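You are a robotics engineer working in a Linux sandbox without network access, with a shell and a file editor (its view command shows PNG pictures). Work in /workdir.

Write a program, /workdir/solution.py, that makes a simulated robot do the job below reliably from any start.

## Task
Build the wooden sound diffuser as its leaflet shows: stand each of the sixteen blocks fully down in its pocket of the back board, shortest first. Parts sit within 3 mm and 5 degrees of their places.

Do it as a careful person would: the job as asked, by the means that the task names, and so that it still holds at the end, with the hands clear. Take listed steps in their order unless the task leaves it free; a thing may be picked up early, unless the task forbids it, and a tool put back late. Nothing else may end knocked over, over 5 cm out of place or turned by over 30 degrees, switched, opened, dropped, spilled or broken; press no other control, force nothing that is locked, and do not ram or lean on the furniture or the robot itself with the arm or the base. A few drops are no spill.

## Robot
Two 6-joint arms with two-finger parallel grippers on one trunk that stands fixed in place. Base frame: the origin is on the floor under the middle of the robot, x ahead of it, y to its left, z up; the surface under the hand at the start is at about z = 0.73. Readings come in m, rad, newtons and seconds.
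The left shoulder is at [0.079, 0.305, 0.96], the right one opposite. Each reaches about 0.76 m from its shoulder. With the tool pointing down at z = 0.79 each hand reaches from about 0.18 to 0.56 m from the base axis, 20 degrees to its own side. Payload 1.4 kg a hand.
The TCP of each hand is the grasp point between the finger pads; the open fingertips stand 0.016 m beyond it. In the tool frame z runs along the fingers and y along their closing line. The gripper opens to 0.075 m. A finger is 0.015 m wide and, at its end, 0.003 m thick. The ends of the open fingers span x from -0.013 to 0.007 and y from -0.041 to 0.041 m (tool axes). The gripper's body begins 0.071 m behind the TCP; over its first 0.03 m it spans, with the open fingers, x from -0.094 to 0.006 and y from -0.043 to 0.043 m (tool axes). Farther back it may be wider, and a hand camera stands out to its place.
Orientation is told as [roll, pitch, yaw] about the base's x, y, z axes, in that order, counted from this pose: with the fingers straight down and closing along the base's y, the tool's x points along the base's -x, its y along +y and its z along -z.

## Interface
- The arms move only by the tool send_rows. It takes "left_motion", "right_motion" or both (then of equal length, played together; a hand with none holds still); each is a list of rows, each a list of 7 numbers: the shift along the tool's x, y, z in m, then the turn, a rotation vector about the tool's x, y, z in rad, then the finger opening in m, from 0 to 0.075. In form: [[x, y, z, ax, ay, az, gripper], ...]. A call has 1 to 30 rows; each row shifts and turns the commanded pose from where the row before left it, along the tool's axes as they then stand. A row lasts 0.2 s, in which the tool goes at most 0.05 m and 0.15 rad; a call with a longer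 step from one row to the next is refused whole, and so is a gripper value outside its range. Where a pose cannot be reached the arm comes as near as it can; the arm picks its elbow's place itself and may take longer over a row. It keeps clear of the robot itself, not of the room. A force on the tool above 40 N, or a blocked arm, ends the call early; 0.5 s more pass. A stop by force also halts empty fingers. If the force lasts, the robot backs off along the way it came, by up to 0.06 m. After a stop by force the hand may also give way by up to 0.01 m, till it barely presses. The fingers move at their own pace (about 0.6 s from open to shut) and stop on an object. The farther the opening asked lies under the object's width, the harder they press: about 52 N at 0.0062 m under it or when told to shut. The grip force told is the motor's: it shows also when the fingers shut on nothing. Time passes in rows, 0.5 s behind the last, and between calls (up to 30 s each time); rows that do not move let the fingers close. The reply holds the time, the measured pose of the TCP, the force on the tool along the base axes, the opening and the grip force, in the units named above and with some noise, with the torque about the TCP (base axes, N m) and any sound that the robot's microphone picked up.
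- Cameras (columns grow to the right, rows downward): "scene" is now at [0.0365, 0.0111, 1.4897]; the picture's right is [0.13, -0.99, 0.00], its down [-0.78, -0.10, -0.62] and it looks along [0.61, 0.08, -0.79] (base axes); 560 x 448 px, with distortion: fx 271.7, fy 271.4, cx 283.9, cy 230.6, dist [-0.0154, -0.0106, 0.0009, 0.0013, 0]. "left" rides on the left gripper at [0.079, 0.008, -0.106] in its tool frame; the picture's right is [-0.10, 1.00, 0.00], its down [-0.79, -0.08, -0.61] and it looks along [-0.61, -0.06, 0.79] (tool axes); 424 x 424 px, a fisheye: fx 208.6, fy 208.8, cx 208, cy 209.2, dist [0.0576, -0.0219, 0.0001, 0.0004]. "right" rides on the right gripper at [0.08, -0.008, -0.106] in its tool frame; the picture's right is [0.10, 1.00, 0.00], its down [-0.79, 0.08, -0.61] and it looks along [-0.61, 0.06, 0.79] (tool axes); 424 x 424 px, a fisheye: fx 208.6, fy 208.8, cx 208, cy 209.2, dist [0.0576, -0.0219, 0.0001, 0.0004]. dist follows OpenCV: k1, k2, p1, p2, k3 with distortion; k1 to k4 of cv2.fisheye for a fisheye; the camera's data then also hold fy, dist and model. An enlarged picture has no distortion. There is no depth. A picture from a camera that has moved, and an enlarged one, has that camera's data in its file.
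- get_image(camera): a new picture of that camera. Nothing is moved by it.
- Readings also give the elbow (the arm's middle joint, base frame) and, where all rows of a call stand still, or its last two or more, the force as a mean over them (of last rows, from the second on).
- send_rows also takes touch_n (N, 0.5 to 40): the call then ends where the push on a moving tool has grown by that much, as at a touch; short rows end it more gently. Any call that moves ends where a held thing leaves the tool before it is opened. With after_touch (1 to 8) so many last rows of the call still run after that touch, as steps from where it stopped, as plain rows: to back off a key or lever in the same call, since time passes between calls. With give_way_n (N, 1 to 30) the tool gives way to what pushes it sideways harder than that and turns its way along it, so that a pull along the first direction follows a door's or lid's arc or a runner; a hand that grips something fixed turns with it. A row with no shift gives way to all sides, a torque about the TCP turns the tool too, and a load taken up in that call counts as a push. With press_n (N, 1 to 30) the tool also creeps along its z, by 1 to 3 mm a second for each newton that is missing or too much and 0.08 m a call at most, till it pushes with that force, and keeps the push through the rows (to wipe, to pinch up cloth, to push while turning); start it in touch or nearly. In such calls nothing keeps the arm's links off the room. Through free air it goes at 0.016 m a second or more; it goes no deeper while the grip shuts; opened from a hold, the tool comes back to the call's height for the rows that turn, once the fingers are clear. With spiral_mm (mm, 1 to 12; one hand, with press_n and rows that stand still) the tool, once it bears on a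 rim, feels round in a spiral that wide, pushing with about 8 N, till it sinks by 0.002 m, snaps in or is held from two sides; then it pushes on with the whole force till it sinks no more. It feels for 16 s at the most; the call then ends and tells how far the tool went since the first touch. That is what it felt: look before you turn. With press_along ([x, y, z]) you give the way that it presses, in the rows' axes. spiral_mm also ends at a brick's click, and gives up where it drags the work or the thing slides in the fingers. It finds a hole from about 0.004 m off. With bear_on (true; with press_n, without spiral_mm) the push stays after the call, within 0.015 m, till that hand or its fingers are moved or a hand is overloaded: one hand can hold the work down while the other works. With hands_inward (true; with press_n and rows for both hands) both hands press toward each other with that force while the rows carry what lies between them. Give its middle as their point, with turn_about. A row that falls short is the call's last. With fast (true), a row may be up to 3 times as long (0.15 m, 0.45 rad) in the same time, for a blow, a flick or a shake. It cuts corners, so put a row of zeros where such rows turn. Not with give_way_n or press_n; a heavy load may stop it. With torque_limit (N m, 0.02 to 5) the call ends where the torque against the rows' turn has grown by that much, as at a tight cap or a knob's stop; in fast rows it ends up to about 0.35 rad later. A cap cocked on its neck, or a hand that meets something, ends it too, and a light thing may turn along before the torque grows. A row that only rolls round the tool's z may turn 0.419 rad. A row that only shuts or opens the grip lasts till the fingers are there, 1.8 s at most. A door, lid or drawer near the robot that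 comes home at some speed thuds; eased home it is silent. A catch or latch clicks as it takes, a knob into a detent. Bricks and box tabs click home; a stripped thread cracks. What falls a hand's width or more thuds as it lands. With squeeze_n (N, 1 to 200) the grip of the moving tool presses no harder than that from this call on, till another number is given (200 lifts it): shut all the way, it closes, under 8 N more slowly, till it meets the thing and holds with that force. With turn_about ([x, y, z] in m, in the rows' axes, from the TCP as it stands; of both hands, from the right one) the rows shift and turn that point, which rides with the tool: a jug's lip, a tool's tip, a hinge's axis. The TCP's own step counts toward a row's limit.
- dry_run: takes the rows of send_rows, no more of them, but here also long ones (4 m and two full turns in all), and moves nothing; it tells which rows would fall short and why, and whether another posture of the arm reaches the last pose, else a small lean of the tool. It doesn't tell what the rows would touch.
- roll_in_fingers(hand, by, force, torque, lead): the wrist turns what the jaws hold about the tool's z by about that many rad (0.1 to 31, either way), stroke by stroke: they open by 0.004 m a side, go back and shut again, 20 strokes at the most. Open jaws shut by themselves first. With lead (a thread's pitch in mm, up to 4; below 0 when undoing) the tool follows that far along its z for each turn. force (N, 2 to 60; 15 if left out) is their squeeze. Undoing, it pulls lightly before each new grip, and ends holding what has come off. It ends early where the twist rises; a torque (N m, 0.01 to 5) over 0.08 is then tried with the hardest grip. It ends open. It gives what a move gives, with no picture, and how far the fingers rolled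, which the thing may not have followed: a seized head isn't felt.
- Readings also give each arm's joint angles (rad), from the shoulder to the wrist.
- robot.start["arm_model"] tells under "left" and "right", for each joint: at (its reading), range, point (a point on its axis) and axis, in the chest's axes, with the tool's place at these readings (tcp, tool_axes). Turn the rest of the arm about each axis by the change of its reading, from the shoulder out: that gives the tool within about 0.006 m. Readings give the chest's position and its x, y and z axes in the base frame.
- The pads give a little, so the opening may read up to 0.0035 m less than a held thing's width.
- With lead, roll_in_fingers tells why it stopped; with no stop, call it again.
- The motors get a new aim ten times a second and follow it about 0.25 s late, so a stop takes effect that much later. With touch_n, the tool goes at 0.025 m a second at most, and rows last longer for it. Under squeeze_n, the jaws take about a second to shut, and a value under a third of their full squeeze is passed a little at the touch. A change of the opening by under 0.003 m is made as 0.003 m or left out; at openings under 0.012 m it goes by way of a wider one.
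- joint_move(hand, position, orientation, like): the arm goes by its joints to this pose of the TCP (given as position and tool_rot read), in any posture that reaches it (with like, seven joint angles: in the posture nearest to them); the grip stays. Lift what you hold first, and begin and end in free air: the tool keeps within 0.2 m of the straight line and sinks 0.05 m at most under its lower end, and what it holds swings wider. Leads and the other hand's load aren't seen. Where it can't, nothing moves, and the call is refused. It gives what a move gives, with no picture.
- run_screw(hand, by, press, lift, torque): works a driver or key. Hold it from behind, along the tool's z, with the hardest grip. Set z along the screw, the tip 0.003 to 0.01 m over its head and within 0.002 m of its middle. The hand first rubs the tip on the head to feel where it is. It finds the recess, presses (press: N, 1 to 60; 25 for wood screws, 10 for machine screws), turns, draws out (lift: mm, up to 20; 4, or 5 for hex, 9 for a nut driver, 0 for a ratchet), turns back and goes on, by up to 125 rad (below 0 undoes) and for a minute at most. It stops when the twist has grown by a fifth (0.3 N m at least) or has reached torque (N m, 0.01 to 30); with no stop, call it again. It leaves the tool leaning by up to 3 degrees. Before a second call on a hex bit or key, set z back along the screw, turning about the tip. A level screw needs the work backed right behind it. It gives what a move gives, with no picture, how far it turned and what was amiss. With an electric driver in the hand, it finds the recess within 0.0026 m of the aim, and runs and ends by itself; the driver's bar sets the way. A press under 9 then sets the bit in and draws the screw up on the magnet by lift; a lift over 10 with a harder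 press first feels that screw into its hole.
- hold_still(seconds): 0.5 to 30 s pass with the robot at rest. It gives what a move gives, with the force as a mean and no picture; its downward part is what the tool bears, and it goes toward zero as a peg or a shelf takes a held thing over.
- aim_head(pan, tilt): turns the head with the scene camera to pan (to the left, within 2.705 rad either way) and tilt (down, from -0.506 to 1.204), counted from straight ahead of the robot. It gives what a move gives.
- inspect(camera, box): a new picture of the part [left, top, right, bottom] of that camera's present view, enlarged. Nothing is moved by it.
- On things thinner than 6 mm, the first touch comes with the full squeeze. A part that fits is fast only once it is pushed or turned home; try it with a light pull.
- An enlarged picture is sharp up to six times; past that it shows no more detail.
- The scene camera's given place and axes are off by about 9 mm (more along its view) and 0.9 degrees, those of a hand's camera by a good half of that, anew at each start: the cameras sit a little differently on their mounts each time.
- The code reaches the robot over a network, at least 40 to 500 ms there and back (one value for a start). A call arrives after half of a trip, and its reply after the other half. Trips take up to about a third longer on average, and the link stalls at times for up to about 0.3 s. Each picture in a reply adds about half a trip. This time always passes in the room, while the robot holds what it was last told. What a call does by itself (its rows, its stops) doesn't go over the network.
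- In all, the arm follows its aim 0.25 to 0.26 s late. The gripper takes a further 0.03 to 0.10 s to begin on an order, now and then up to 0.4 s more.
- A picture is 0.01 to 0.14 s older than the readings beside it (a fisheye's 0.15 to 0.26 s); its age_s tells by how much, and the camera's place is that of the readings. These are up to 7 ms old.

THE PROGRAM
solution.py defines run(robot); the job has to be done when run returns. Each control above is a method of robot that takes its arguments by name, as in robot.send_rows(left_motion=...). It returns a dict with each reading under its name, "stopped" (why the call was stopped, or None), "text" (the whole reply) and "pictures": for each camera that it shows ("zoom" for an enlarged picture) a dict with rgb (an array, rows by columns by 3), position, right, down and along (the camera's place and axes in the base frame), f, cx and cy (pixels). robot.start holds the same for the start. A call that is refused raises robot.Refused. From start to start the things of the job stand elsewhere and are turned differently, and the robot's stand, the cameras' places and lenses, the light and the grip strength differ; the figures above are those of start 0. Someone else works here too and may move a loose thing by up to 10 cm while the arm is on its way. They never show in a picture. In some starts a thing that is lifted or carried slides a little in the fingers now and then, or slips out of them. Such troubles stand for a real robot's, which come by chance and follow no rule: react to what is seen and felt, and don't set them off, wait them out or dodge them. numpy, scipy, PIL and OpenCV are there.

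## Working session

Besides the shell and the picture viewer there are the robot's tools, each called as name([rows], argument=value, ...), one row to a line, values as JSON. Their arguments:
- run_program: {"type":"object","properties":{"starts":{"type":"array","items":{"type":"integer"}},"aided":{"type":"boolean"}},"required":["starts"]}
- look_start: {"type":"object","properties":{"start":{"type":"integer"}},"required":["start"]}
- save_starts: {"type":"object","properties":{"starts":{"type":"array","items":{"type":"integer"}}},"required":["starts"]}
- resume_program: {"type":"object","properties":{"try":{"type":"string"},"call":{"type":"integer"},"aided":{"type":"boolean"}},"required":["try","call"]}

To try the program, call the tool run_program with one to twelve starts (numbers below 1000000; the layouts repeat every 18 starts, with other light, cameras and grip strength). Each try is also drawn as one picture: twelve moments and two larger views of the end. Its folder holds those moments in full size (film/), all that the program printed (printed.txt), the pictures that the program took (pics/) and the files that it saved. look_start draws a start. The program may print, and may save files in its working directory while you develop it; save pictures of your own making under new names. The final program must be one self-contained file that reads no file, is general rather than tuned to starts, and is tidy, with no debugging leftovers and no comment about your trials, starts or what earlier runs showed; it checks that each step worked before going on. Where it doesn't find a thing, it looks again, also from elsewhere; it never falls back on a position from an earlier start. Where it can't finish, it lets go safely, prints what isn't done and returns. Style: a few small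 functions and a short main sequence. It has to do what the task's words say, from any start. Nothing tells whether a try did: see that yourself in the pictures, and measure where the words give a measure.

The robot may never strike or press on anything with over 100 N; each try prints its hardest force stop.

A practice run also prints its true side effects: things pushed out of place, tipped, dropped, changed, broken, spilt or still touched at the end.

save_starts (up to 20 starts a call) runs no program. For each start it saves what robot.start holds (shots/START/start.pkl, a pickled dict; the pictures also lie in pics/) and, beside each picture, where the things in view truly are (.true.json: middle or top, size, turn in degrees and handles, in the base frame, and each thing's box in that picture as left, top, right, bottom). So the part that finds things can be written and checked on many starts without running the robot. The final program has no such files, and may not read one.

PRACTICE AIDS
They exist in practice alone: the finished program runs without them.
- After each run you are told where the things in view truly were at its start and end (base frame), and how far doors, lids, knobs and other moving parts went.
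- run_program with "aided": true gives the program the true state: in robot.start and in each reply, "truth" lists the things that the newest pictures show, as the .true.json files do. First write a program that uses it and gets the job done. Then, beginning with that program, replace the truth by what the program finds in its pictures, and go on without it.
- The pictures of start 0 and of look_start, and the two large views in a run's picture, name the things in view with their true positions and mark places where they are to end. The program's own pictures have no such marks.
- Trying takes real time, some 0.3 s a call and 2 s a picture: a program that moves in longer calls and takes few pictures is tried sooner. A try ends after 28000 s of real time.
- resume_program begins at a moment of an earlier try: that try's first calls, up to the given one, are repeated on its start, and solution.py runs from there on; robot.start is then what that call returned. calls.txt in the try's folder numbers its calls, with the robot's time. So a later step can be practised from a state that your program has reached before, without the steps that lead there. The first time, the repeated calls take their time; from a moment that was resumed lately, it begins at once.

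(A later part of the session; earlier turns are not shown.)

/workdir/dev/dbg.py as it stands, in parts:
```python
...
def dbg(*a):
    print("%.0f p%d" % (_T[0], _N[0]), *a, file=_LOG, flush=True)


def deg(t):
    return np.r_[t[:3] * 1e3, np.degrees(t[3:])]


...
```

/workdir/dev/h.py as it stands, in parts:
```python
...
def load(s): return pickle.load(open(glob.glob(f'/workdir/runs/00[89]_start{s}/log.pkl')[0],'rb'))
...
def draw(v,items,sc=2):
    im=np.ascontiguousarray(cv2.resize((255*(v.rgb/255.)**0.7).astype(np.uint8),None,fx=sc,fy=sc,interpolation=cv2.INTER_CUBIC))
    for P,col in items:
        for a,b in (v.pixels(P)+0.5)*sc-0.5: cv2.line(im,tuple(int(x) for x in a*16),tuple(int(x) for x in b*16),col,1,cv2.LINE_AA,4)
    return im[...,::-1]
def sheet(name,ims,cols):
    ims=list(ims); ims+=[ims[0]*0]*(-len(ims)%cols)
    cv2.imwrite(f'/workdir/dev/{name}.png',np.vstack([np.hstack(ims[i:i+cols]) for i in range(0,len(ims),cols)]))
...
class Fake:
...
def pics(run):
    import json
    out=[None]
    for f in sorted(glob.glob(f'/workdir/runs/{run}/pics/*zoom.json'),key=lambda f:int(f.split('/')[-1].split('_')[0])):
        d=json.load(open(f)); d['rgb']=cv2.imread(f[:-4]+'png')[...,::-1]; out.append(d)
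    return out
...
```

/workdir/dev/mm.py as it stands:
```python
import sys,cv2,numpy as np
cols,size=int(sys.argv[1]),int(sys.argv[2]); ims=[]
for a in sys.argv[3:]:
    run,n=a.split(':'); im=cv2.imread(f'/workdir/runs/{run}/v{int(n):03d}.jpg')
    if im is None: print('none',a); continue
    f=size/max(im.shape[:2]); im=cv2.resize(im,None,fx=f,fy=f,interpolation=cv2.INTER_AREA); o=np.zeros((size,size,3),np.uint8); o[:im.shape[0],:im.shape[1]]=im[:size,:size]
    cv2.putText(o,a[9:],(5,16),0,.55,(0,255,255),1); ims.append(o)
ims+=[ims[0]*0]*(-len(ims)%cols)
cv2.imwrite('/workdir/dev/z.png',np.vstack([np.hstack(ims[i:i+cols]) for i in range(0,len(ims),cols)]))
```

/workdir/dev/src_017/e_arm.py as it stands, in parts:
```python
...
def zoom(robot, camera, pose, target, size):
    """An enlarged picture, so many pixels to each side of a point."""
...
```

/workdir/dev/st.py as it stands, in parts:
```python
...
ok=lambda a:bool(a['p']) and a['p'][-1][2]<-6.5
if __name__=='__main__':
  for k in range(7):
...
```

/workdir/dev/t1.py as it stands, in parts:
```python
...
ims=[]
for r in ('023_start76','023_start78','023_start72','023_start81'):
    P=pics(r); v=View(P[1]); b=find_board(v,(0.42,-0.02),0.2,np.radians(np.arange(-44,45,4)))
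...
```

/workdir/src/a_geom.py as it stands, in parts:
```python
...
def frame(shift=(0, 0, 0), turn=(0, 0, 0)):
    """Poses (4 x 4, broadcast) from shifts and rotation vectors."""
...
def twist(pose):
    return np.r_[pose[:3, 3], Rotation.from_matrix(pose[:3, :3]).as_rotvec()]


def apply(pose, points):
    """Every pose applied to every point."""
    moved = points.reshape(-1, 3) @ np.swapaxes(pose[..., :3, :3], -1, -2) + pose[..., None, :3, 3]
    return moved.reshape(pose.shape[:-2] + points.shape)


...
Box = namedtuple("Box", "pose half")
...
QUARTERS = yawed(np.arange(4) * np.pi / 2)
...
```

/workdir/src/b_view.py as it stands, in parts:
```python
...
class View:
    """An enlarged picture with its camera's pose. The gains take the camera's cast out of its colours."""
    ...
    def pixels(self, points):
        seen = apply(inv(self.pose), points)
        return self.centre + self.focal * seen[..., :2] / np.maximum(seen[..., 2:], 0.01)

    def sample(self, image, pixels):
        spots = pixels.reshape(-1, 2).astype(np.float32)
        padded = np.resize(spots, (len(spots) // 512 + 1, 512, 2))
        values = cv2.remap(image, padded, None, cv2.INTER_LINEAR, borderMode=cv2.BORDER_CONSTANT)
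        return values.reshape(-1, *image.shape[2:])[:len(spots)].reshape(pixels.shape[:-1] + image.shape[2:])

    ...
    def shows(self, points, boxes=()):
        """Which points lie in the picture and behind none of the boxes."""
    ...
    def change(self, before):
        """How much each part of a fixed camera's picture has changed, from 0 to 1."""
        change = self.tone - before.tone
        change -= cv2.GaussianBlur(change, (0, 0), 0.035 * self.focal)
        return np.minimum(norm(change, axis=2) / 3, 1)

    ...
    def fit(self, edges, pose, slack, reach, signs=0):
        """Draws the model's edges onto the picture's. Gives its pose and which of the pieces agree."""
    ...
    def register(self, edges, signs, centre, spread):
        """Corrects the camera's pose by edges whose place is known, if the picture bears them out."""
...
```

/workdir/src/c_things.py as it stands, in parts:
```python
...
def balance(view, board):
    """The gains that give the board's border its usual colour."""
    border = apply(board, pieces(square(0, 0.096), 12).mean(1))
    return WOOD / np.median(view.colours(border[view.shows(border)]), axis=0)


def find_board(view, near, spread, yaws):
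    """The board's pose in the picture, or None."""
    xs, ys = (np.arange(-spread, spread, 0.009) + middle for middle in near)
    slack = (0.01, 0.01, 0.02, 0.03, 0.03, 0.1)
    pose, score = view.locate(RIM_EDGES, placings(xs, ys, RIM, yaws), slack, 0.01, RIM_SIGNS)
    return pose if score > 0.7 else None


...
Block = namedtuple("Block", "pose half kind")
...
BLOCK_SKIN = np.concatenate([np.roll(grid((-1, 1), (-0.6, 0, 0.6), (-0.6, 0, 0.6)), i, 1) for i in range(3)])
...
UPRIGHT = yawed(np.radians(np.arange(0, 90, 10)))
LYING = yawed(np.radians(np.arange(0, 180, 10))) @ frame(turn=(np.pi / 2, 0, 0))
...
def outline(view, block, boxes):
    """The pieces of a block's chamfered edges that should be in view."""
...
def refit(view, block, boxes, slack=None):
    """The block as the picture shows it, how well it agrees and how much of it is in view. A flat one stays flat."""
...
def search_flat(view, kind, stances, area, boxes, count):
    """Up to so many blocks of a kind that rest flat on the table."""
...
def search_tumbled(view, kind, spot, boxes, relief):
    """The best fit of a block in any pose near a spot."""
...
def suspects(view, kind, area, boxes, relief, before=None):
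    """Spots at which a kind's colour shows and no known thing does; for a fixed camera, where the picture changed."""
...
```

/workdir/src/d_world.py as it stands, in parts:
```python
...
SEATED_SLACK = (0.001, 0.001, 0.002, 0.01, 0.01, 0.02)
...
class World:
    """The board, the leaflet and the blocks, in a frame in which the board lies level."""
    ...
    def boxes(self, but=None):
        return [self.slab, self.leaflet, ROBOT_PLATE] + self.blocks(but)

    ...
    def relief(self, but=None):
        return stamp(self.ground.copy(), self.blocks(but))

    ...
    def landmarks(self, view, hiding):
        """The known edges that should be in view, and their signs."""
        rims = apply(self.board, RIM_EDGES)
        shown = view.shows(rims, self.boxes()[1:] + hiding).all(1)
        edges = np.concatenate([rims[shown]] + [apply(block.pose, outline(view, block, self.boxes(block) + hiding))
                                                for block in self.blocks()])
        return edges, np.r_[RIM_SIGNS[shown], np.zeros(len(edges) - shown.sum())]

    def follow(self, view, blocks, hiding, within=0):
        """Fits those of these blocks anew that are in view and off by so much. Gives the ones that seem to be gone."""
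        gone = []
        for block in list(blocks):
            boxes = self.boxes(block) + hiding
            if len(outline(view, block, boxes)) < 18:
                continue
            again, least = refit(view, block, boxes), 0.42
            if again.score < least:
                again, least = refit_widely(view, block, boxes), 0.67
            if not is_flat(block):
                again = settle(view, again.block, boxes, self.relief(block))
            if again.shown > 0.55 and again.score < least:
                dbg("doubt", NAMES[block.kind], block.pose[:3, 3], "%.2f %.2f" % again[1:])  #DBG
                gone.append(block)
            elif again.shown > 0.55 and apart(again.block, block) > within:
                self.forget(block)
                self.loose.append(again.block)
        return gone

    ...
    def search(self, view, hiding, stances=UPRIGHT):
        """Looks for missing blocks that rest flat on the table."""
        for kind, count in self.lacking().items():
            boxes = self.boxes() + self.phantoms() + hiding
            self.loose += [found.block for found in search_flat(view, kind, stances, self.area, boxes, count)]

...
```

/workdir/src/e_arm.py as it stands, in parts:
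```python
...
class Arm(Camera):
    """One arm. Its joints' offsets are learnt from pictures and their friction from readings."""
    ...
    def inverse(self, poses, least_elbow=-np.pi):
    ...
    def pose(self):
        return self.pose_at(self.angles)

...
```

View /workdir/dev/z.png

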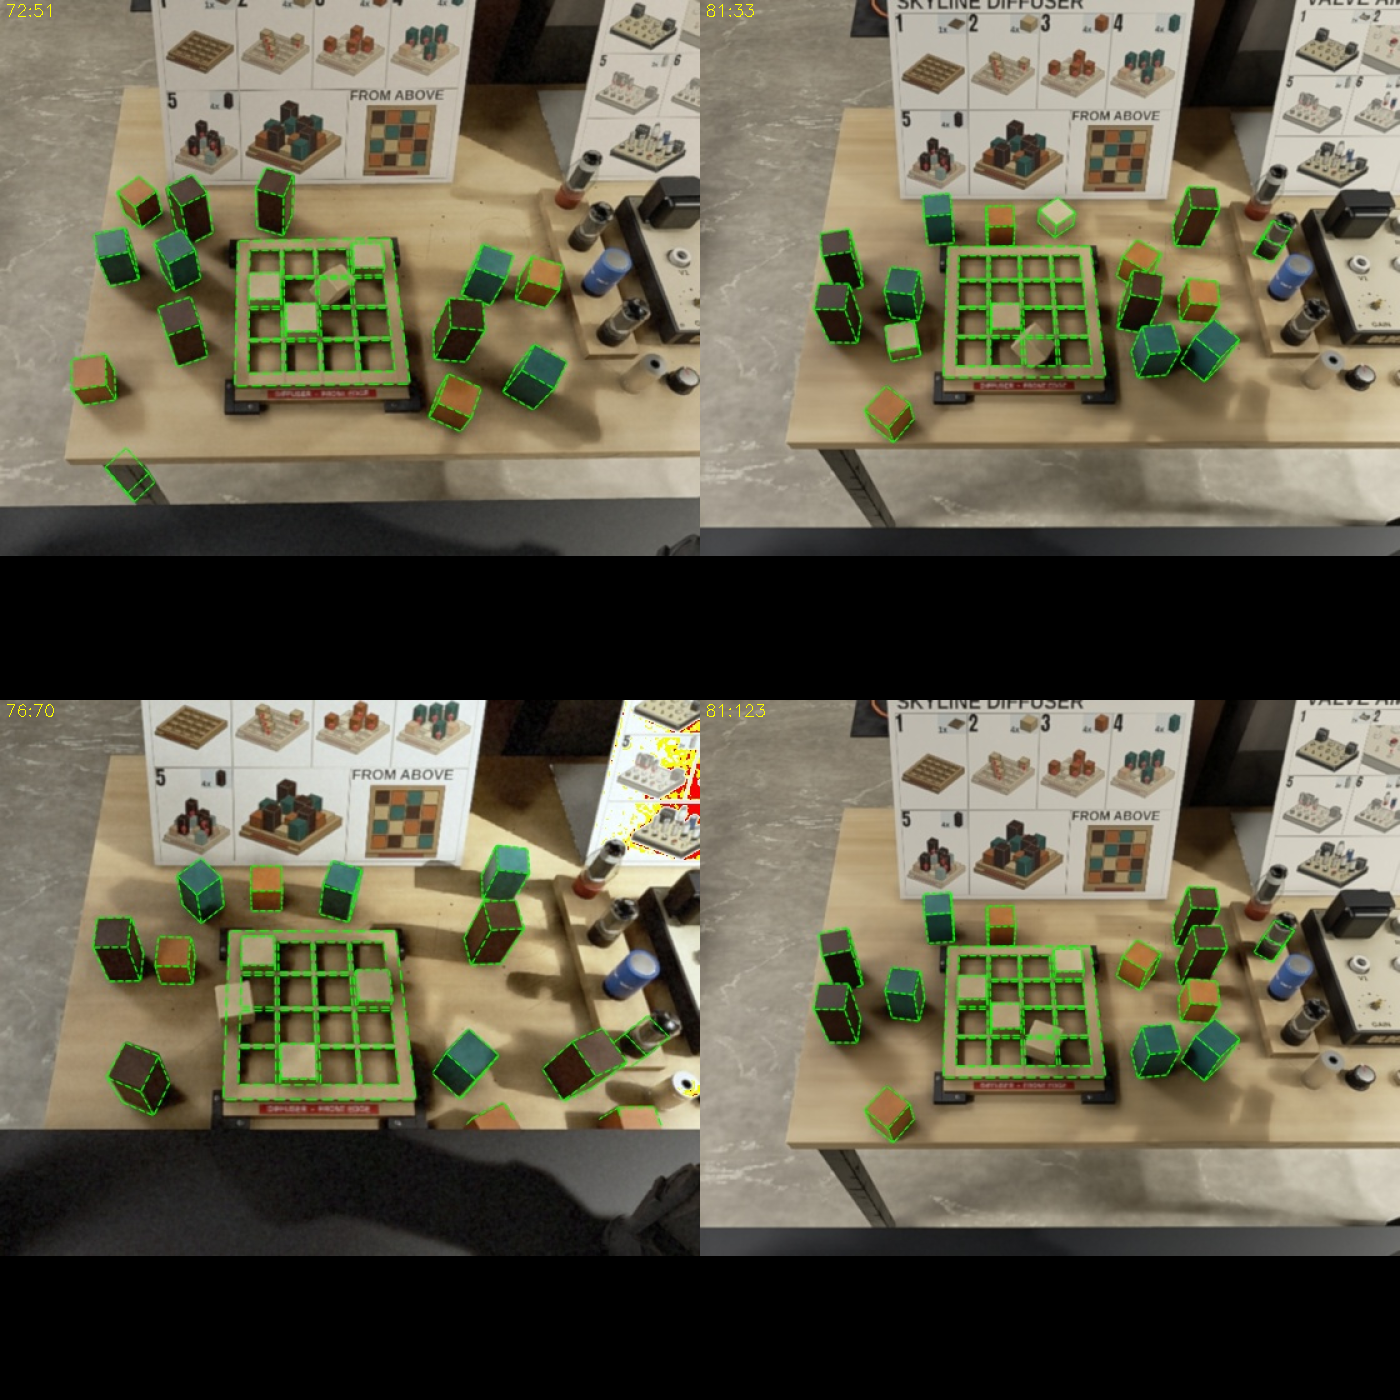

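```bash
cd /workdir/dev; ./lg 023_start78 | grep -n "MISHAP\|FOUND\|LOST\|suspect\|survey\|swept\|MOVE" | cut -c1-130 | sed -n 1,45p; echo; ./lg 023_start84 | tail -75 | cut -c1-170
```

```text
11:36 p11 survey 0 16 {} 
12:36 p11 MOVE pale left 4 0.9 [0.27 0.13 0.74] lean 10 [0.29 -0.02]
21:55 p14 MISHAP test drop
24:65 p19 suspect pale [0.26 0.11 0.75] []
25:65 p20 suspect pale [0.29 0.04 0.77] [np.float64(0.92), np.float64(0.89), np.float64(0.89), np.float64(0.92)]
26:65 p20 FOUND pale [0.29 0.03 0.77] [0.31 0.3 0.9]
27:65 p20 survey 0 16 {} 
28:65 p20 MOVE pale right 14 1.1 [0.29 0.03 0.77] lean 20 [0.38 -0.11]
48:120 p29 survey 1 15 {} 
49:120 p29 MOVE pale right 9 1.3 [0.36 -0.3 0.74] lean 3 [0.33 -0.06]
69:166 p38 survey 2 14 {} 
70:166 p38 MOVE pale right 3 1.6 [0.43 -0.27 0.74] lean 35 [0.42 0.03]
97:243 p50 survey 3 13 {} 
98:243 p50 MOVE pale left 4 3.9 [0.46 0.21 0.74] lean 50 [0.29 -0.02]
110:262 p53 MISHAP test drop
113:270 p58 suspect pale [0.45 0.2 0.75] []
114:270 p59 suspect pale [0.47 0.23 0.75] []
115:270 p60 suspect pale [0.43 0.23 0.75] [np.float64(0.74), np.float64(0.71)]
116:270 p61 suspect pale [0.48 0.21 0.75] [np.float64(0.74), np.float64(0.71)]
117:270 p62 suspect pale [0.42 0.18 0.75] [np.float64(0.74), np.float64(0.71)]
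118:270 p63 suspect pale [0.46 0.18 0.75] [np.float64(0.74), np.float64(0.71)]
119:270 p64 suspect pale [0.27 -0.18 0.75] [np.float64(0.74), np.float64(0.71)]
120:270 p65 suspect pale [0.45 0.25 0.75] [np.float64(0.74), np.float64(0.71)]
121:270 p65 FOUND pale [0.43 0.21 0.75] [0.02 0.85 0.53]
122:270 p65 survey 3 13 {} 
123:270 p65 MOVE pale left None 6.7 [0.43 0.21 0.75] lean -40 [0.45 0.21]
130:304 p67 MISHAP the fingers do not hold the block
133:313 p72 suspect pale [0.42 0.18 0.75] []
134:313 p73 suspect pale [0.44 0.2 0.75] [np.float64(0.81), np.float64(0.81)]
135:313 p73 FOUND pale [0.43 0.22 0.75] [0.06 -0.01 1.]
136:313 p73 survey 3 13 {} 
137:313 p73 MOVE pale left 4 3.3 [0.43 0.22 0.75] lean 10 [0.29 -0.02]
146:342 p76 MISHAP test drop
149:349 p81 suspect pale [0.43 0.2 0.75] []
150:349 p82 suspect pale [0.45 0.23 0.75] []
151:349 p83 suspect pale [0.43 0.25 0.75] []
152:349 p84 suspect pale [0.36 0.15 0.75] []
153:349 p85 suspect pale [0.27 -0.17 0.76] []
156:370 p87 suspect pale [0.16 0.23 0.75] []
157:370 p88 suspect pale [0.16 0.25 0.75] []
158:370 p89 suspect pale [0.16 0.26 0.75] []
159:370 p90 suspect pale [0.16 0.27 0.75] []
160:370 p91 suspect pale [0.16 0.28 0.75] []
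161:370 p92 suspect pale [0.16 0.29 0.75] []
162:370 p93 suspect pale [0.16 0.3 0.75] []

1056 p186 look right score 0.85 fix [-1.2 0.1 0.7 -0.1 -0.2 -0.3]
1058 p186 trim 1 [0.26 -0.29 3.97]
1060 p186 hover [2. 1.9 4.5 0.6 -0.7 -0.2] landed [-0.3 0.2 -1.6] [-1.6]
1063 p186 PUSHED [1.1 -0.2 -13.6 -0.1 -0. -0.2]
1063 p187 held kept 1.00 [0.2 -0.2 -0.1] slid 1.00 [1.7 -1.9 0.] 
1063 p187 in [1. -0.2 -13.5 -0.1 -0.1 -0.2]
1068 p188 look right score 0.86 fix [0.4 0.4 0.5 0.2 0.6 0.]
1068 p188 confirm 1 ['6:0.87/0.62/0.3']
1068 p188 travel right lifts [0. 0. 0. 0. 0.] tries 0 lack -20.9
1073 p189 survey 15 1 {} 
1073 p189 MOVE dark right 11 1.3 [0.54 -0.05 0.77] lean 30 [0.34 -0.12]
1073 p189 travel right lifts [0. 0. 0. 0. 3.75] tries 1 lack -30.0
1078 p190 look right score 0.80 fix [2.3 1.6 -1.4 -1.1 -0.3 0.2]
1081 p191 look right score 0.97 fix [-0.2 0.6 0.6 0.9 -0.1 0.]
1084 p191 trim 1 [0.93 -0.06 4.57]
1086 p191 margin 0.016 at grasp [-0.3 1.6 -1.7 -0. -0.5 -0.1]
1088 p191 gap 39.5
1090 p192 held kept 0.86 [-1.8 -1.5 0.] slid 0.93 [-1.8 -1.4 0.1] 
1090 p192 travel right lifts [1.51 51.79 68.22 65.71 70.5] tries 1 lack -15.0
1095 p192 MISHAP test drop
1100 p192 travel right lifts [0. 0. 0. 0. 0.] tries 0 lack -106.9
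1104 p194 travel right lifts [0. 0. 0. 0. 0.] tries 0 lack -45.4
1109 p195 look right score 0.72 fix [-0.2 -2.1 -0.7 -0.2 -0.1 0.]
1109 p195 DOUBTED 7 True ['7:0.39/0.69/0.5', '7:0.82/0.78/0.2']
1109 p195 travel right lifts [0. 0. 0. 0. 0.] tries 0 lack -46.5
1113 p195 review ['0:0.88/0.69/0.3', '1:0.58/0.44/0.4', '2:0.75/0.53/0.6', '3:0.55/0.25/0.2', '4:0.67/0.28/0.9', '5:0.84/0.69/0.7', '6:0.85/0.72/0.6', '7:0.39/0.69/0.5', 
1113 p198 suspect dark [0.36 -0.17 0.75] [np.float64(0.81), np.float64(0.81)]
1113 p198 FOUND dark [0.34 -0.13 0.79] [0.25 0.3 0.92]
1113 p198 survey 15 1 {} 
1113 p198 MOVE dark right 11 1.3 [0.34 -0.13 0.79] lean 25 [0.34 -0.12]
1113 p198 travel right lifts [0. 0. 0. 0. 0.] tries 0 lack -35.8
1122 p199 look right score 0.76 fix [0. -2.9 0.6 -0.2 0.1 0.3]
1124 p200 look right score 0.83 fix [0.4 1. 0.7 -0. 0.3 -0.1]
1127 p200 trim 1 [-0. -0.39 7.53]
1130 p200 margin 0.016 at grasp [4.3 -5.5 0.7 0.6 0.5 0.1]
1132 p200 gap 39.8
1134 p201 held kept 0.57 [-1.3 -1.7 0.] slid 0.57 [-6.1 -3.7 11.4] 
1134 p201 travel right lifts [51.88 52.78 62.26 67.59 70.5] tries 1 lack -15.0
1140 p202 look right score 0.86 fix [-1.5 -0. -2. 0.2 0. -0.1]
1140 p203 held kept 0.64 [0.1 0.1 -0.] slid 0.57 [-4.5 -3.1 10.3] 
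1147 p204 look right score 0.79 fix [0.1 1.1 1. -0.2 0.5 -0.]
1154 p204 trim 3 [-0.07 0.51 -0.7]
1156 p204 hover [2.3 1.2 3.8 0.6 -0.5 0.] landed [-0.3 -0.4 -1.2] [-1.2]
1159 p204 RIM [3.5 1.2 -2.8 0.5 -1. 0.2]
1161 p205 look right score 0.87 fix [2.1 0.1 -0.4 0.6 -1.1 0.1]
1161 p206 held kept 0.50 [0.5 -0.6 -0.] slid 0.75 [-4. -4.1 13.6] SLID
1161 p206 contact depth -3.3
1166 p207 look right score 0.90 fix [-0.2 0.1 1.1 0.1 0.3 0.]
1184 p207 trim 7 [4.63 2.84 -5.56]
1191 p207 hover [-2.1 -0.4 4.8 0. -0.7 0.3] landed [12.9 1.4 1.6] [3.7, 2.9, 1.6]
1193 p208 look right score 0.91 fix [1.6 1.1 -1.8 -0. -0.2 -0.1]
1193 p209 held kept 0.69 [0.6 -0.6 -0.] slid 1.00 [0.1 1.1 3.2] SLID
1193 p209 contact depth -1.6
1196 p210 look right score 0.92 fix [-1.9 -1.3 0.8 0.1 0.2 0.2]
1203 p210 trim 3 [0.2 0.56 -1.13]
1209 p210 hover [2.2 1.7 4.5 0.6 -0.4 0.1] landed [1.1 -0.1 -1.4] [-0.4, -0.8, -1.4]
1212 p210 RIM [14.8 0.4 -4.1 0. -3.1 -0.6]
1214 p211 look right score 0.84 fix [1.3 -0. -0.4 0.2 -0.1 -0.2]
1214 p212 held kept 0.25 [0. -0.5 0.] slid 1.00 [-0.9 -4.9 7.4] SLID
1214 p212 contact depth 1.1
1218 p213 look right score 0.92 fix [-1. 0.2 0.6 -0.2 0.3 0.3]
1230 p213 trim 5 [0.54 0.39 -2.53]
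1234 p213 hover [1.8 2. 4.6 1. -0.2 0.1] landed [2.1 -0.5 -5.4] [0.9, -5.4]
1236 p213 PUSHED [10.1 -1.2 -11.2 -0. -1.7 -0.8]
1238 p213 PUSHED [16.9 -1.2 -11.4 -0.8 -4.5 -0.8]
1238 p214 in [16.9 -1.2 -11.4 -0.8 -4.5 -0.8]
1244 p215 look right score 0.81 fix [0.5 -1.3 0.1 -0.1 0.4 0.]
1244 p215 confirm 0 ['11:0.52/0.56/1.4']
1244 p215 travel right lifts [0. 0. 0. 0. 0.] tries 0 lack -19.4
1248 p217 travel right lifts [0. 0. 0. 0. 0.] tries 0 lack -45.4
1253 p218 look right score 0.81 fix [-2.4 0.5 2.8 0.2 -1.2 -0.5]
1253 p218 DOUBTED 11 True ['11:0.38/0.66/4.7', '11:0.48/0.75/2.5']
1253 p218 travel right lifts [0. 0. 0. 0. 0.] tries 0 lack -43.6
1258 p218 review ['0:0.88/0.69/0.7', '1:0.63/0.44/0.4', '2:0.75/0.53/0.9', '3:0.60/0.22/1.2', '4:0.73/0.25/0.4', '5:0.84/0.69/0.8', '6:0.85/0.75/0.5', '7:0.42/0.34/0.9', 
1258 p218 survey 16 0 {} 
```

```bash
cd /workdir/dev; cat > pm.py <<'E'
import sys,cv2,glob,numpy as np
cols,size=int(sys.argv[1]),int(sys.argv[2]); ims=[]
for a in sys.argv[3:]:
    run,n=a.split(':'); fs=sorted(glob.glob(f'/workdir/runs/{run}/pics/*zoom.png'),key=lambda f:int(f.split('/')[-1].split('_')[0])); im=cv2.imread(fs[int(n)-1]); im=(255*(im/255.)**.7).astype(np.uint8)
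    f=size/max(im.shape[:2]); im=cv2.resize(im,None,fx=f,fy=f,interpolation=cv2.INTER_AREA); o=np.zeros((size,size,3),np.uint8); o[:im.shape[0],:im.shape[1]]=im[:size,:size]
    cv2.putText(o,a[9:],(5,16),0,.55,(0,255,255),1); ims.append(o)
ims+=[ims[0]*0]*(-len(ims)%cols)
cv2.imwrite('/workdir/dev/z.png',np.vstack([np.hstack(ims[i:i+cols]) for i in range(0,len(ims),cols)]))
E
python pm.py 4 380 023_start78:{58,60,72,81}; cp z.png z1.png; python mm.py 4 380 023_start84:{198,200,201,203,206,209,215,218}; python -c "
import cv2,numpy as np
cv2.imwrite('z.png',np.vstack([cv2.imread('z1.png'),cv2.imread('z.png')]))"
```

```text
(no output)
```

View /workdir/dev/z.png

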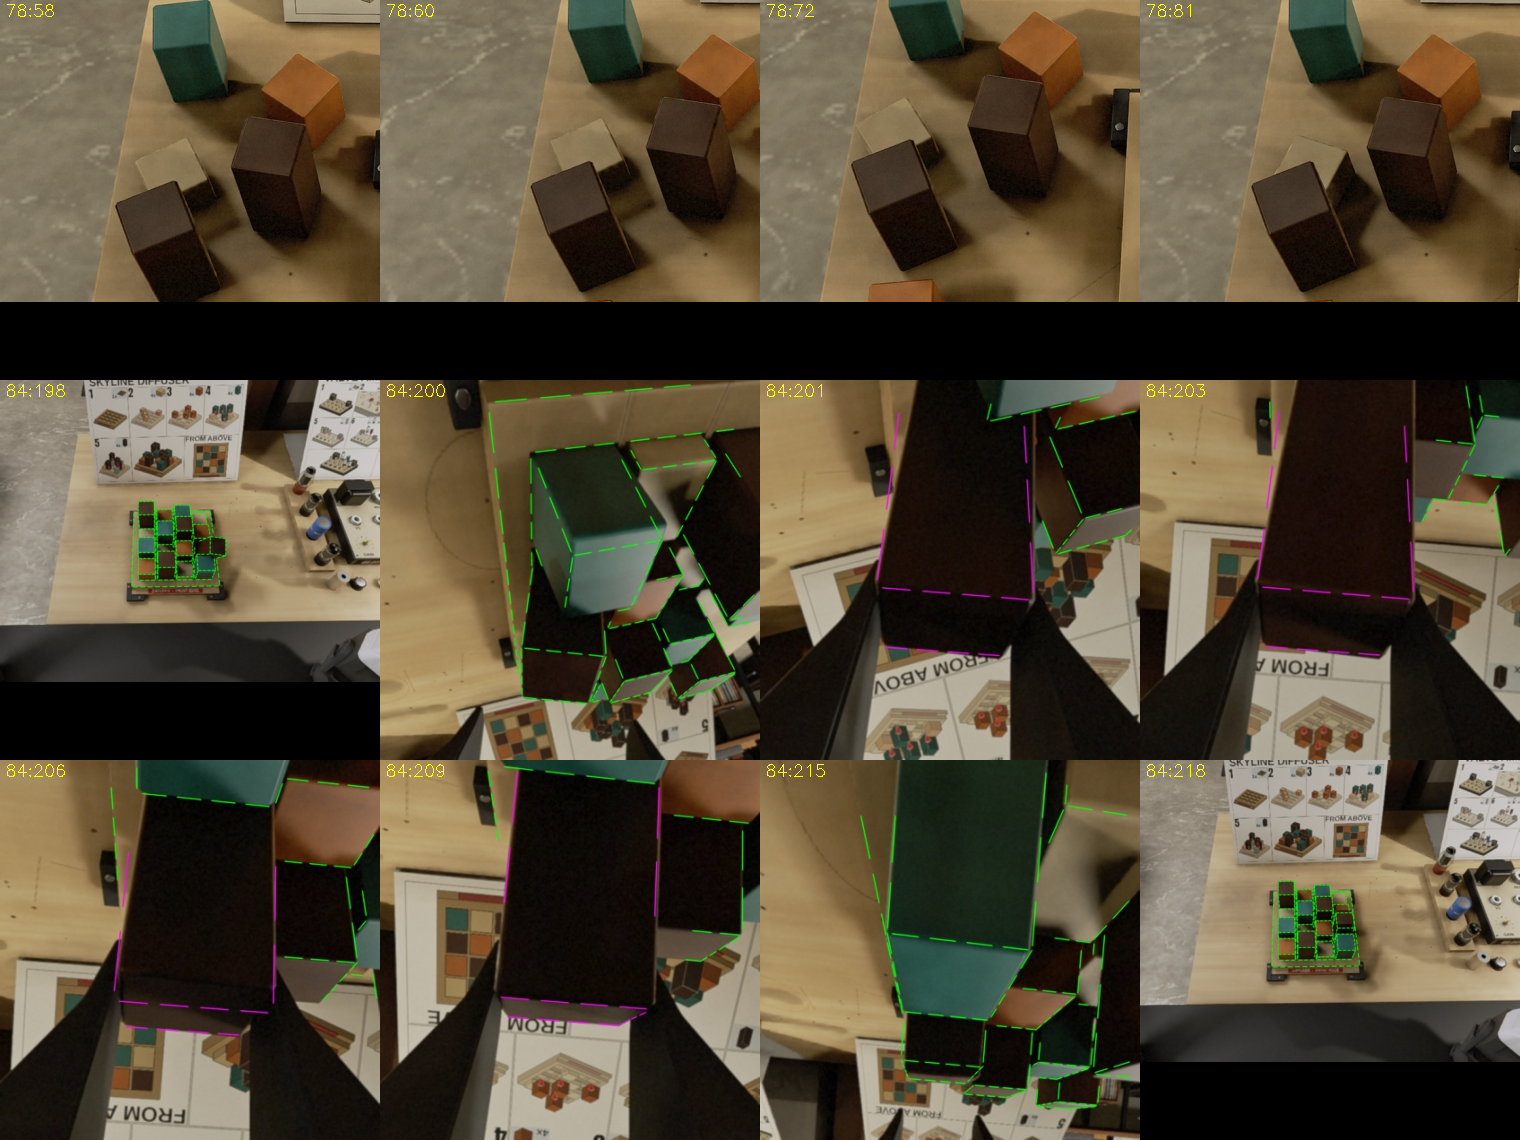

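```bash
cd /workdir/dev; cat > t2.py <<'E'
import re,glob,numpy as np
np.set_printoptions(precision=2,suppress=True,linewidth=200)
L=[];C=[];D=[]
for f in sorted(glob.glob('../runs/02[123]*/dbg.txt')):
    for l in open(f):
        m=re.search(r'p\d+ in \[(.*)\]',l)
        if m: L.append(([float(x) for x in m[1].split()],f[8:19]))
        m=re.search(r"confirm (-?\d) \[.*'(\d+):([\d.]+)/([\d.]+)/([\d.]+)'\]",l)
        if m: C.append([float(x) for x in m.groups()])
        if 'DOUBTED' in l: D.append(f[8:19]+' '+l.strip())
A=np.array([a for a,_ in L]); lat=np.hypot(A[:,0],A[:,1]); print(len(A),'lat',np.percentile(lat,[50,90,99]),np.sort(lat)[-8:]); t=np.hypot(A[:,3],A[:,4]); print('tilt',np.sort(t)[-8:]); print('z',np.sort(A[:,2])[-8:])
C=np.array(C); print('confirm',[(v,(C[:,0]==v).sum()) for v in (-1,0,1)]); print(C[C[:,0]<1]); print('shift',np.sort(C[:,4])[-8:],'score',np.percentile(C[:,2],[1,5,25,50]))
print('\n'.join(D))
E
python t2.py
```

```text
300 lat [1.14 2.5  3.74] [ 3.16  3.18  3.3   3.31  3.73  4.3   8.21 16.94]
tilt [ 1.92  2.04  2.1   2.32  2.38  2.4   4.57 13.71]
z [-11.5 -11.5 -11.4 -11.4 -11.4 -11.3 -11.1 -10.6]
confirm [(-1, np.int64(0)), (0, np.int64(4)), (1, np.int64(296))]
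[[ 0.    7.    0.57  0.62  0.8 ]
 [ 0.    0.    0.57  0.69  1.2 ]
 [ 0.   12.    0.57  0.69  0.3 ]
 [ 0.   11.    0.52  0.56  1.4 ]]
shift [1.1 1.1 1.2 1.2 1.2 1.2 1.4 1.4] score [0.57 0.74 0.81 0.84]
023_start84 1109 p195 DOUBTED 7 True ['7:0.39/0.69/0.5', '7:0.82/0.78/0.2']
023_start84 1253 p218 DOUBTED 11 True ['11:0.38/0.66/4.7', '11:0.48/0.75/2.5']
```

```bash
cd /workdir/dev; ls ../runs/023_start81 | grep -v "^v" | head -20; ls ../runs/023_start81/pics | head; python - <<'E'
import pickle
s=pickle.load(open('../runs/023_start81/st_m29.pkl','rb')); print(s['world'].keys())
E
```

```text
calls.txt
dbg.txt
film
film.png
pics
printed.txt
solution.py
st_m107.pkl
st_m29.pkl
st_m65.pkl
st_m86.pkl
000_left.json
000_left.png
000_right.json
000_right.png
000_scene.json
000_scene.png
005_scene.json
005_scene.png
006_zoom.json
006_zoom.png
dict_keys(['board', 'leaflet', 'slab', 'loose', 'lost', 'seated', 'trusted', 'pattern', 'area', 'field', 'sought', 'ground'])
```

```bash
cd /workdir/dev; grep -n " in \[" ../runs/02[123]*/dbg.txt | awk -F'[][]' '{split($2,a," "); if (sqrt(a[1]^2+a[2]^2)>4 || sqrt(a[4]^2+a[5]^2)>3) print $0}' | cut -c1-150; cat > t3.py <<'E'
from h import *
import json
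def world_of(run,name):
    s=pickle.load(open(f'../runs/{run}/{name}.pkl','rb'))['world']; W=World(s['board'],Box(*s['leaflet']))
    W.loose=[Block(*b) for b in s['loose']]; W.seated={k:Block(*b) for k,b in s['seated'].items()}
    for k in ('pattern','area','field','ground'): setattr(W,k,s[k])
    return W
def head_views(run,W,ns):
    P=pics(run); v=View(P[2]); b=find_board(View(P[1]),(0.42,-0.02),0.2,np.radians(np.arange(-44,45,4))); b=find_board(v,b[:2,3],0.01,[twist(b)[5]]); g=balance(v,b)
    b=min(b@QUARTERS,key=lambda q:norm(q[:3,:3]-W.board[:3,:3]))
    out=[]
    for n in ns:
        u=View(P[n],g); u.pose=W.board@inv(b)@v.pose; out.append(u)
    return out
if __name__=='__main__':
  ims=[]
  for run,st,b,w,others,true in (('023_start72','st_m47',44,48,(49,50,51),(0.441,-0.066,0.774)),('023_start81','st_m29',26,30,(31,32,33),(0.409,-0.074,0.773)),('023_start76','st_m66',63,67,(68,69,70),(0.319,0.046,0.773)),('023_start78','st_m76',69,77,(78,79,80),(0.432,0.202,.75))):
    W=world_of(run,st); before,wide,*vs=head_views(run,W,(b,w)+others); ch=wide.change(before)
    def val(block):
        skin=apply(block.pose,BLOCK_SKIN*block.half); sh=wide.shows(skin,W.boxes(block)[1:]); return round(float(wide.sample(ch,wide.pixels(skin[sh])).mean()),2),round(sh.mean(),2)
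    print(run,'known',sorted(val(x)[0] for x in W.loose))
    for v in vs[1:]+[wide]:
        for stn in (UPRIGHT,LYING):
            for f in search_flat(v,0,stn,W.area,W.boxes(),4): print('  flat',f.block.pose[:3,3],round(f.score,2),val(f.block))
    for spot in suspects(wide,0,W.area,W.boxes()[1:],W.relief(),before):
        fits=search_tumbled(vs[0] if vs[0].shows(spot) else wide,0,spot,W.boxes(),W.relief()); f=max(fits,key=lambda f:f.score)
        print('  suspect',spot,f.block.pose[:3,3],'%.2f %.2f'%f[1:],val(f.block))
    ims.append(cv2.resize(np.dstack([np.uint8(ch*255)]*3),(700,560)))
  sheet('z',ims,2)
E
python t3.py
```

```text
../runs/021_start45/dbg.txt:355:741 p157 in [  4.3   0.  -13.9  -0.3  -1.6   0.1]
../runs/021_start49/dbg.txt:307:667 p137 in [ -0.3   8.2 -18.3  13.7  -0.4  -0.1]
../runs/023_start84/dbg.txt:471:1238 p214 in [ 16.9  -1.2 -11.4  -0.8  -4.5  -0.8]
023_start72 known [0.1, 0.11, 0.12, 0.12, 0.12, 0.13, 0.14, 0.14, 0.14, 0.15, 0.16, 0.17]
  flat [0.216 0.162 0.75 ] 0.74 (0.1, np.float64(1.0))
  flat [ 0.393 -0.424  0.75 ] 0.71 (0.11, np.float64(1.0))
  suspect [ 0.582 -0.191  0.75 ] [ 0.558 -0.169  0.76 ] 0.31 1.00 (0.65, np.float64(1.0))
  suspect [ 0.45  -0.071  0.766] [ 0.446 -0.072  0.772] 0.91 0.97 (0.82, np.float64(1.0))
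  suspect [ 0.574 -0.219  0.75 ] [ 0.568 -0.215  0.759] 0.48 0.69 (0.76, np.float64(1.0))
  suspect [ 0.59  -0.163  0.75 ] [ 0.559 -0.14   0.76 ] 0.28 1.00 (0.37, np.float64(1.0))
  suspect [ 0.61  -0.215  0.75 ] [ 0.599 -0.222  0.76 ] 0.58 0.88 (0.49, np.float64(1.0))
  suspect [ 0.546 -0.195  0.75 ] [ 0.528 -0.186  0.756] 0.52 0.88 (0.3, np.float64(1.0))
  suspect [ 0.554 -0.167  0.751] [ 0.551 -0.147  0.761] 0.41 1.00 (0.43, np.float64(1.0))
  suspect [ 0.43  -0.095  0.768] [ 0.416 -0.074  0.772] 0.71 0.88 (0.74, np.float64(1.0))
023_start81 known [0.02, 0.04, 0.04, 0.04, 0.04, 0.04, 0.04, 0.05, 0.05, 0.05, 0.05, 0.05, 0.05, 0.3]
  flat [ 0.578 -0.429  0.75 ] 0.71 (0.04, np.float64(1.0))
  flat [ 0.426 -0.422  0.75 ] 0.68 (0.03, np.float64(1.0))
  suspect [0.318 0.176 0.75 ] [0.286 0.143 0.782] 0.53 1.00 (0.63, np.float64(0.91))
  suspect [ 0.39  -0.06   0.767] [ 0.394 -0.066  0.774] 0.87 1.00 (0.83, np.float64(1.0))
  suspect [0.29 0.16 0.75] [0.276 0.136 0.794] 0.48 0.88 (0.55, np.float64(1.0))
  suspect [0.342 0.16  0.75 ] [0.343 0.151 0.758] 0.38 0.56 (0.5, np.float64(0.83))
  suspect [ 0.418 -0.08   0.767] [ 0.394 -0.066  0.773] 0.87 1.00 (0.83, np.float64(1.0))
  suspect [ 0.362 -0.08   0.772] [ 0.37  -0.081  0.781] 0.56 1.00 (0.86, np.float64(1.0))
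  suspect [ 0.374 -0.032  0.771] [ 0.365 -0.031  0.779] 0.64 1.00 (0.51, np.float64(1.0))
  suspect [0.294 0.192 0.75 ] [0.289 0.21  0.76 ] 0.42 0.88 (0.17, np.float64(1.0))
023_start76 known [0.1, 0.11, 0.12, 0.12, 0.13, 0.15, 0.15, 0.16, 0.17, 0.21, 0.21, 0.28]
  flat [ 0.281 -0.424  0.75 ] 0.7 (0.12, np.float64(0.96))
  flat [ 0.431 -0.434  0.75 ] 0.68 (0.13, np.float64(1.0))
  suspect [0.307 0.096 0.75 ] [0.311 0.078 0.753] 0.58 0.88 (0.86, np.float64(1.0))
  suspect [0.283 0.076 0.75 ] [0.296 0.073 0.757] 0.62 0.81 (0.81, np.float64(1.0))
  suspect [0.319 0.124 0.75 ] [0.334 0.131 0.754] 0.59 1.00 (0.49, np.float64(1.0))
  suspect [0.315 0.068 0.75 ] [0.319 0.08  0.75 ] 0.58 0.50 (0.85, np.float64(1.0))
  suspect [0.327 0.024 0.768] [0.315 0.039 0.774] 0.82 1.00 (0.82, np.float64(1.0))
  suspect [0.339 0.1   0.75 ] [0.32  0.08  0.755] 0.54 1.00 (0.77, np.float64(1.0))
  suspect [0.283 0.112 0.75 ] [0.263 0.102 0.755] 0.57 0.84 (0.43, np.float64(0.87))
  suspect [ 0.291 -0.192  0.75 ] [ 0.301 -0.177  0.768] 0.52 0.62 (0.51, np.float64(1.0))
023_start78 known [0.81, 0.81, 0.89, 0.89, 0.91, 0.92, 0.93, 0.93, 0.97, 0.97, 0.97, 0.99]
  suspect [0.225 0.134 0.75 ] [0.244 0.162 0.755] 0.44 1.00 (0.84, np.float64(1.0))
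  suspect [0.641 0.25  0.75 ] [0.599 0.231 0.757] 0.58 0.94 (0.79, np.float64(0.91))
  suspect [ 0.597 -0.386  0.75 ] [ 0.594 -0.382  0.756] 0.52 0.88 (0.93, np.float64(1.0))
  suspect [0.245 0.158 0.75 ] [0.251 0.148 0.758] 0.55 0.88 (0.96, np.float64(1.0))
  suspect [ 0.589 -0.354  0.75 ] [ 0.556 -0.338  0.761] 0.41 0.81 (0.92, np.float64(1.0))
  suspect [ 0.493 -0.318  0.75 ] [ 0.49  -0.321  0.754] 0.71 0.88 (0.89, np.float64(1.0))
  suspect [ 0.345 -0.262  0.75 ] [ 0.345 -0.266  0.76 ] 0.49 1.00 (0.91, np.float64(1.0))
  suspect [0.337 0.126 0.75 ] [0.359 0.146 0.757] 0.54 1.00 (0.9, np.float64(1.0))
```

View /workdir/dev/z.png

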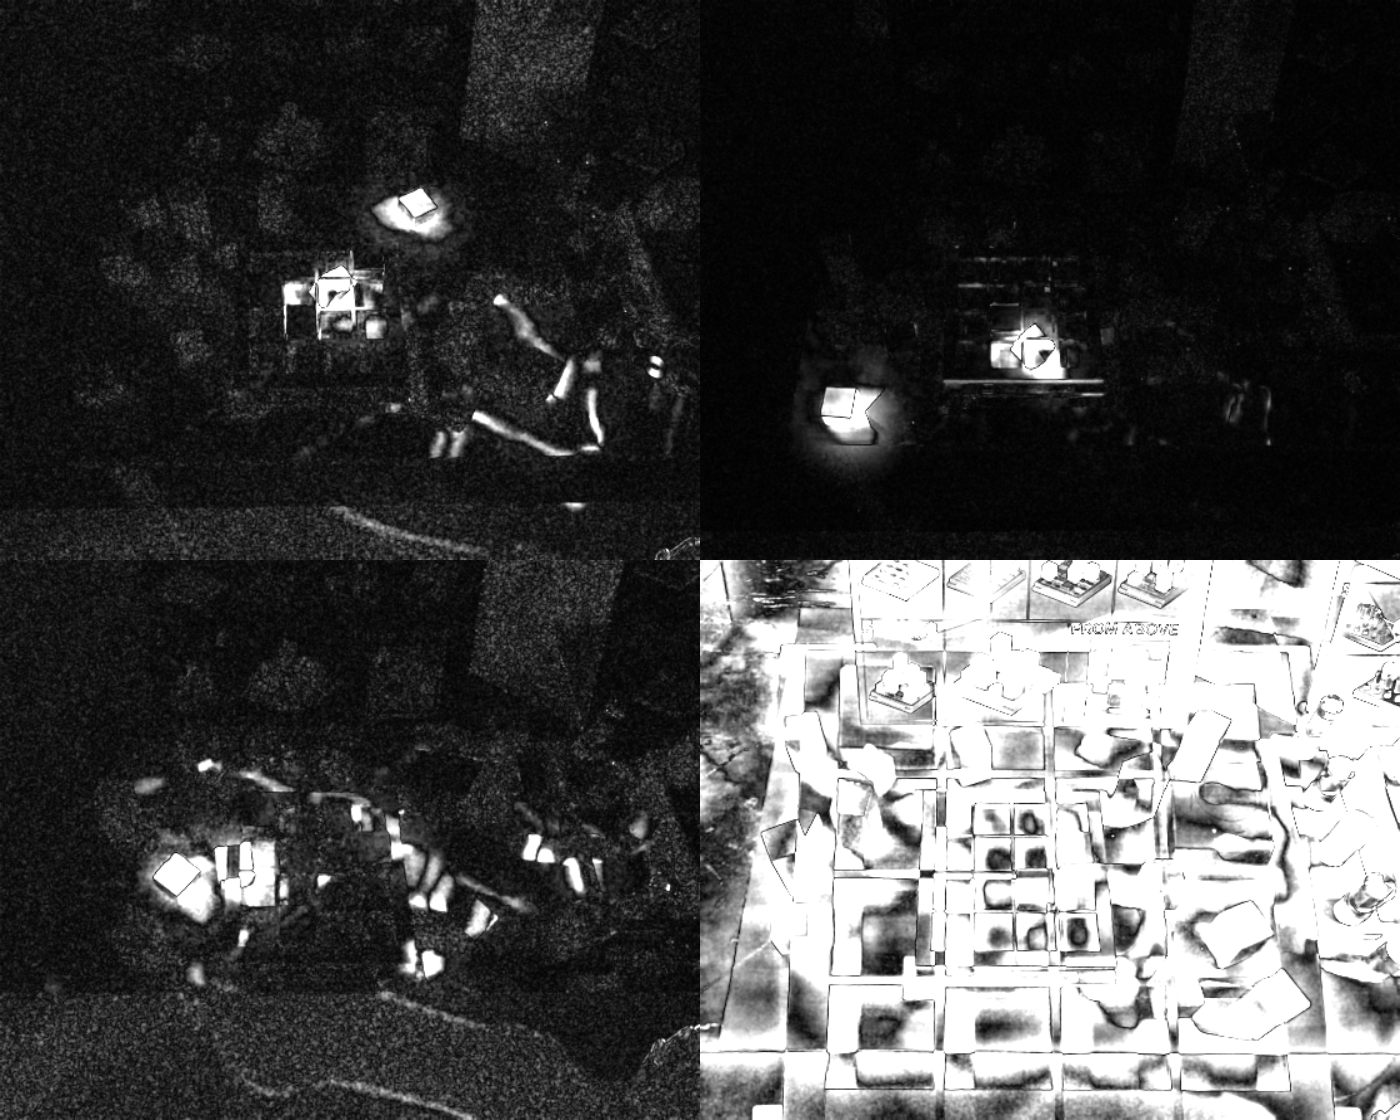

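```bash
cd /workdir/dev; sed -n 296,312p ../runs/021_start49/dbg.txt | sed 's/  */ /g' | cut -c1-150; cat > t4.py <<'E'
from t3 import *
run='023_start84'; W=world_of(run,'st_m192'); P=pics(run); A=pickle.load(open(f'../runs/{run}/st_m192.pkl','rb'))['arms'][1]
arm=Arm(Fake(12),'right'); m0=View(P[215]).pose
import json
lens=json.load(open(f'../runs/{run}/pics/000_right.json'))
W.seated[11]=W.seat(11); ims=[]
for n in (215,217):
    v=View(P[n],A['gains']); tool=v.pose@inv(frame((0.08,-0.008,-0.106))@np.block([[arm.mount[:3,:3],np.zeros((3,1))],[np.zeros((1,3)),np.ones((1,1))]]))
    arm.errors=A['errors']; arm.angles=arm.inverse(tool); arm.gap=0.056; v.pose=arm.pose@A['mount']
    for sp in (0.03,0.006): print(v.register(*W.landmarks(v,arm.boxes()),W.seat(11).pose[:3,3],sp),v.score)
    for p in range(16):
        seat=W.seated[p]; b=W.boxes(seat)+arm.boxes(); blk=seat
        for span in (0.005,0.002):
            pose,agree=v.fit(outline(v,blk,b),blk.pose,SEATED_SLACK,span); blk=blk._replace(pose=pose)
        if len(agree)>12: print(n,p,len(agree),'%.2f'%(agree.sum()/(len(agree)+3)),'%.2f'%refit(v,seat,b,SEATED_SLACK).score,deg(twist(inv(seat.pose)@pose)).round(1))
    s=W.seated[11]; c=v.pixels(s.pose[:3,3]+(0,0,.03)).astype(int); im=draw(v,[(apply(s.pose,outline(v,s,W.boxes(s))),(0,255,0))],3); ims.append(np.pad(im,((300,300),(300,300),(0,0)))[3*c[1]:3*c[1]+600,3*c[0]:3*c[0]+600])
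sheet('z',ims,2)
E
python t4.py
```

```text
644 p132 margin 0.016 at grasp [ 2.2 0.4 -2. 0.1 0.1 -0.3]
645 p132 gap 39.0
647 p133 held kept 0.78 [-0.8 -0.1 -0.2] slid 1.00 [-0. -1.2 -1.1] 
647 p133 travel left lifts [ 0. 48.01 61.18 55.3 30.5 ] tries 1 lack -15.0
652 p134 look left score 0.88 fix [-0.7 0.6 3.4 -0.6 0.8 0.3]
652 p135 held kept 0.78 [-0.1 0.2 -0. ] slid 1.00 [ 0.3 -1.4 0. ] 
657 p136 look left score 0.92 fix [-1.5 -1.8 -0.8 0.2 -0.3 0.3]
663 p136 trim 3 [-0.1 -0.36 1.76]
665 p136 hover [ 0.9 -0.6 2.3 -0.1 -0.6 -0.1] landed [ 0.2 0.3 -1.1]
667 p136 PUSHED [ -0.3 -1.9 -13.5 -0.1 -0.4 -0.2]
667 p137 held kept 0.60 [-0.2 0.2 -0.1] slid 1.00 [-1.9 6.9 13.9] SLID
667 p137 in [ -0.3 8.2 -18.3 13.7 -0.4 -0.1]
671 p138 look left score 0.85 fix [ 1.2 0.2 1.2 -0.4 -0. 0.1]
671 p138 confirm 1 ['15:0.83/0.62/0.9']
671 p138 travel left lifts [21.05 0. 0. 0. 0. ] tries 1 lack -34.5
677 p139 survey 11 5 {} 
677 p139 MOVE teal right 2 1.4 [0.36 0.18 0.76] lean 30 [ 0.48 -0.07]
True 0.7815126050420168
True 0.8151260504201681
215 0 19 0.77 0.77 [ 0.4 -0.5 -0.   0.  -0.1  1.5]
215 6 18 0.71 0.71 [ 0.2  0.2 -0.   0.1 -0.2  0.3]
215 11 18 0.52 0.52 [ 0.2  0.4  1.2 -0.4  0.   1.8]
215 15 21 0.88 0.88 [-0.5  0.3  0.1  0.5  0.3 -0.1]
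False 0.3816568047337278
False 0.2404692082111437
217 2 17 0.05 0.03 [ 0.6  2.2  1.6 -0.3  0.1  0.4]
217 3 13 0.12 0.08 [ 0.2  0.   0.5  0.   0.  -0.1]
217 5 22 0.32 0.21 [-0.9  2.1 -1.8 -0.5 -0.2  2.7]
217 6 23 0.12 0.12 [ 1.  -0.4  2.6  0.1  0.2  0.3]
217 8 14 0.00 0.00 [ 0.  -0.   0.1 -0.   0.   0. ]
217 10 22 0.16 0.10 [-1.1  1.7 -2.8  0.2 -0.1 -1.6]
217 11 23 0.15 0.10 [ 1.3 -0.2  2.3  0.   0.4  0.7]
217 12 14 0.00 0.00 [-0.   0.1  0.  -0.   0.  -0. ]
217 13 22 0.24 0.16 [ 0.   1.4  0.1 -0.3  0.   1.2]
217 14 22 0.16 0.10 [-0.7 -0.8 -0.7 -0.1 -0.2  0.2]
217 15 25 0.14 0.09 [ 0.   1.  -0.7  0.1  0.  -0.7]
```

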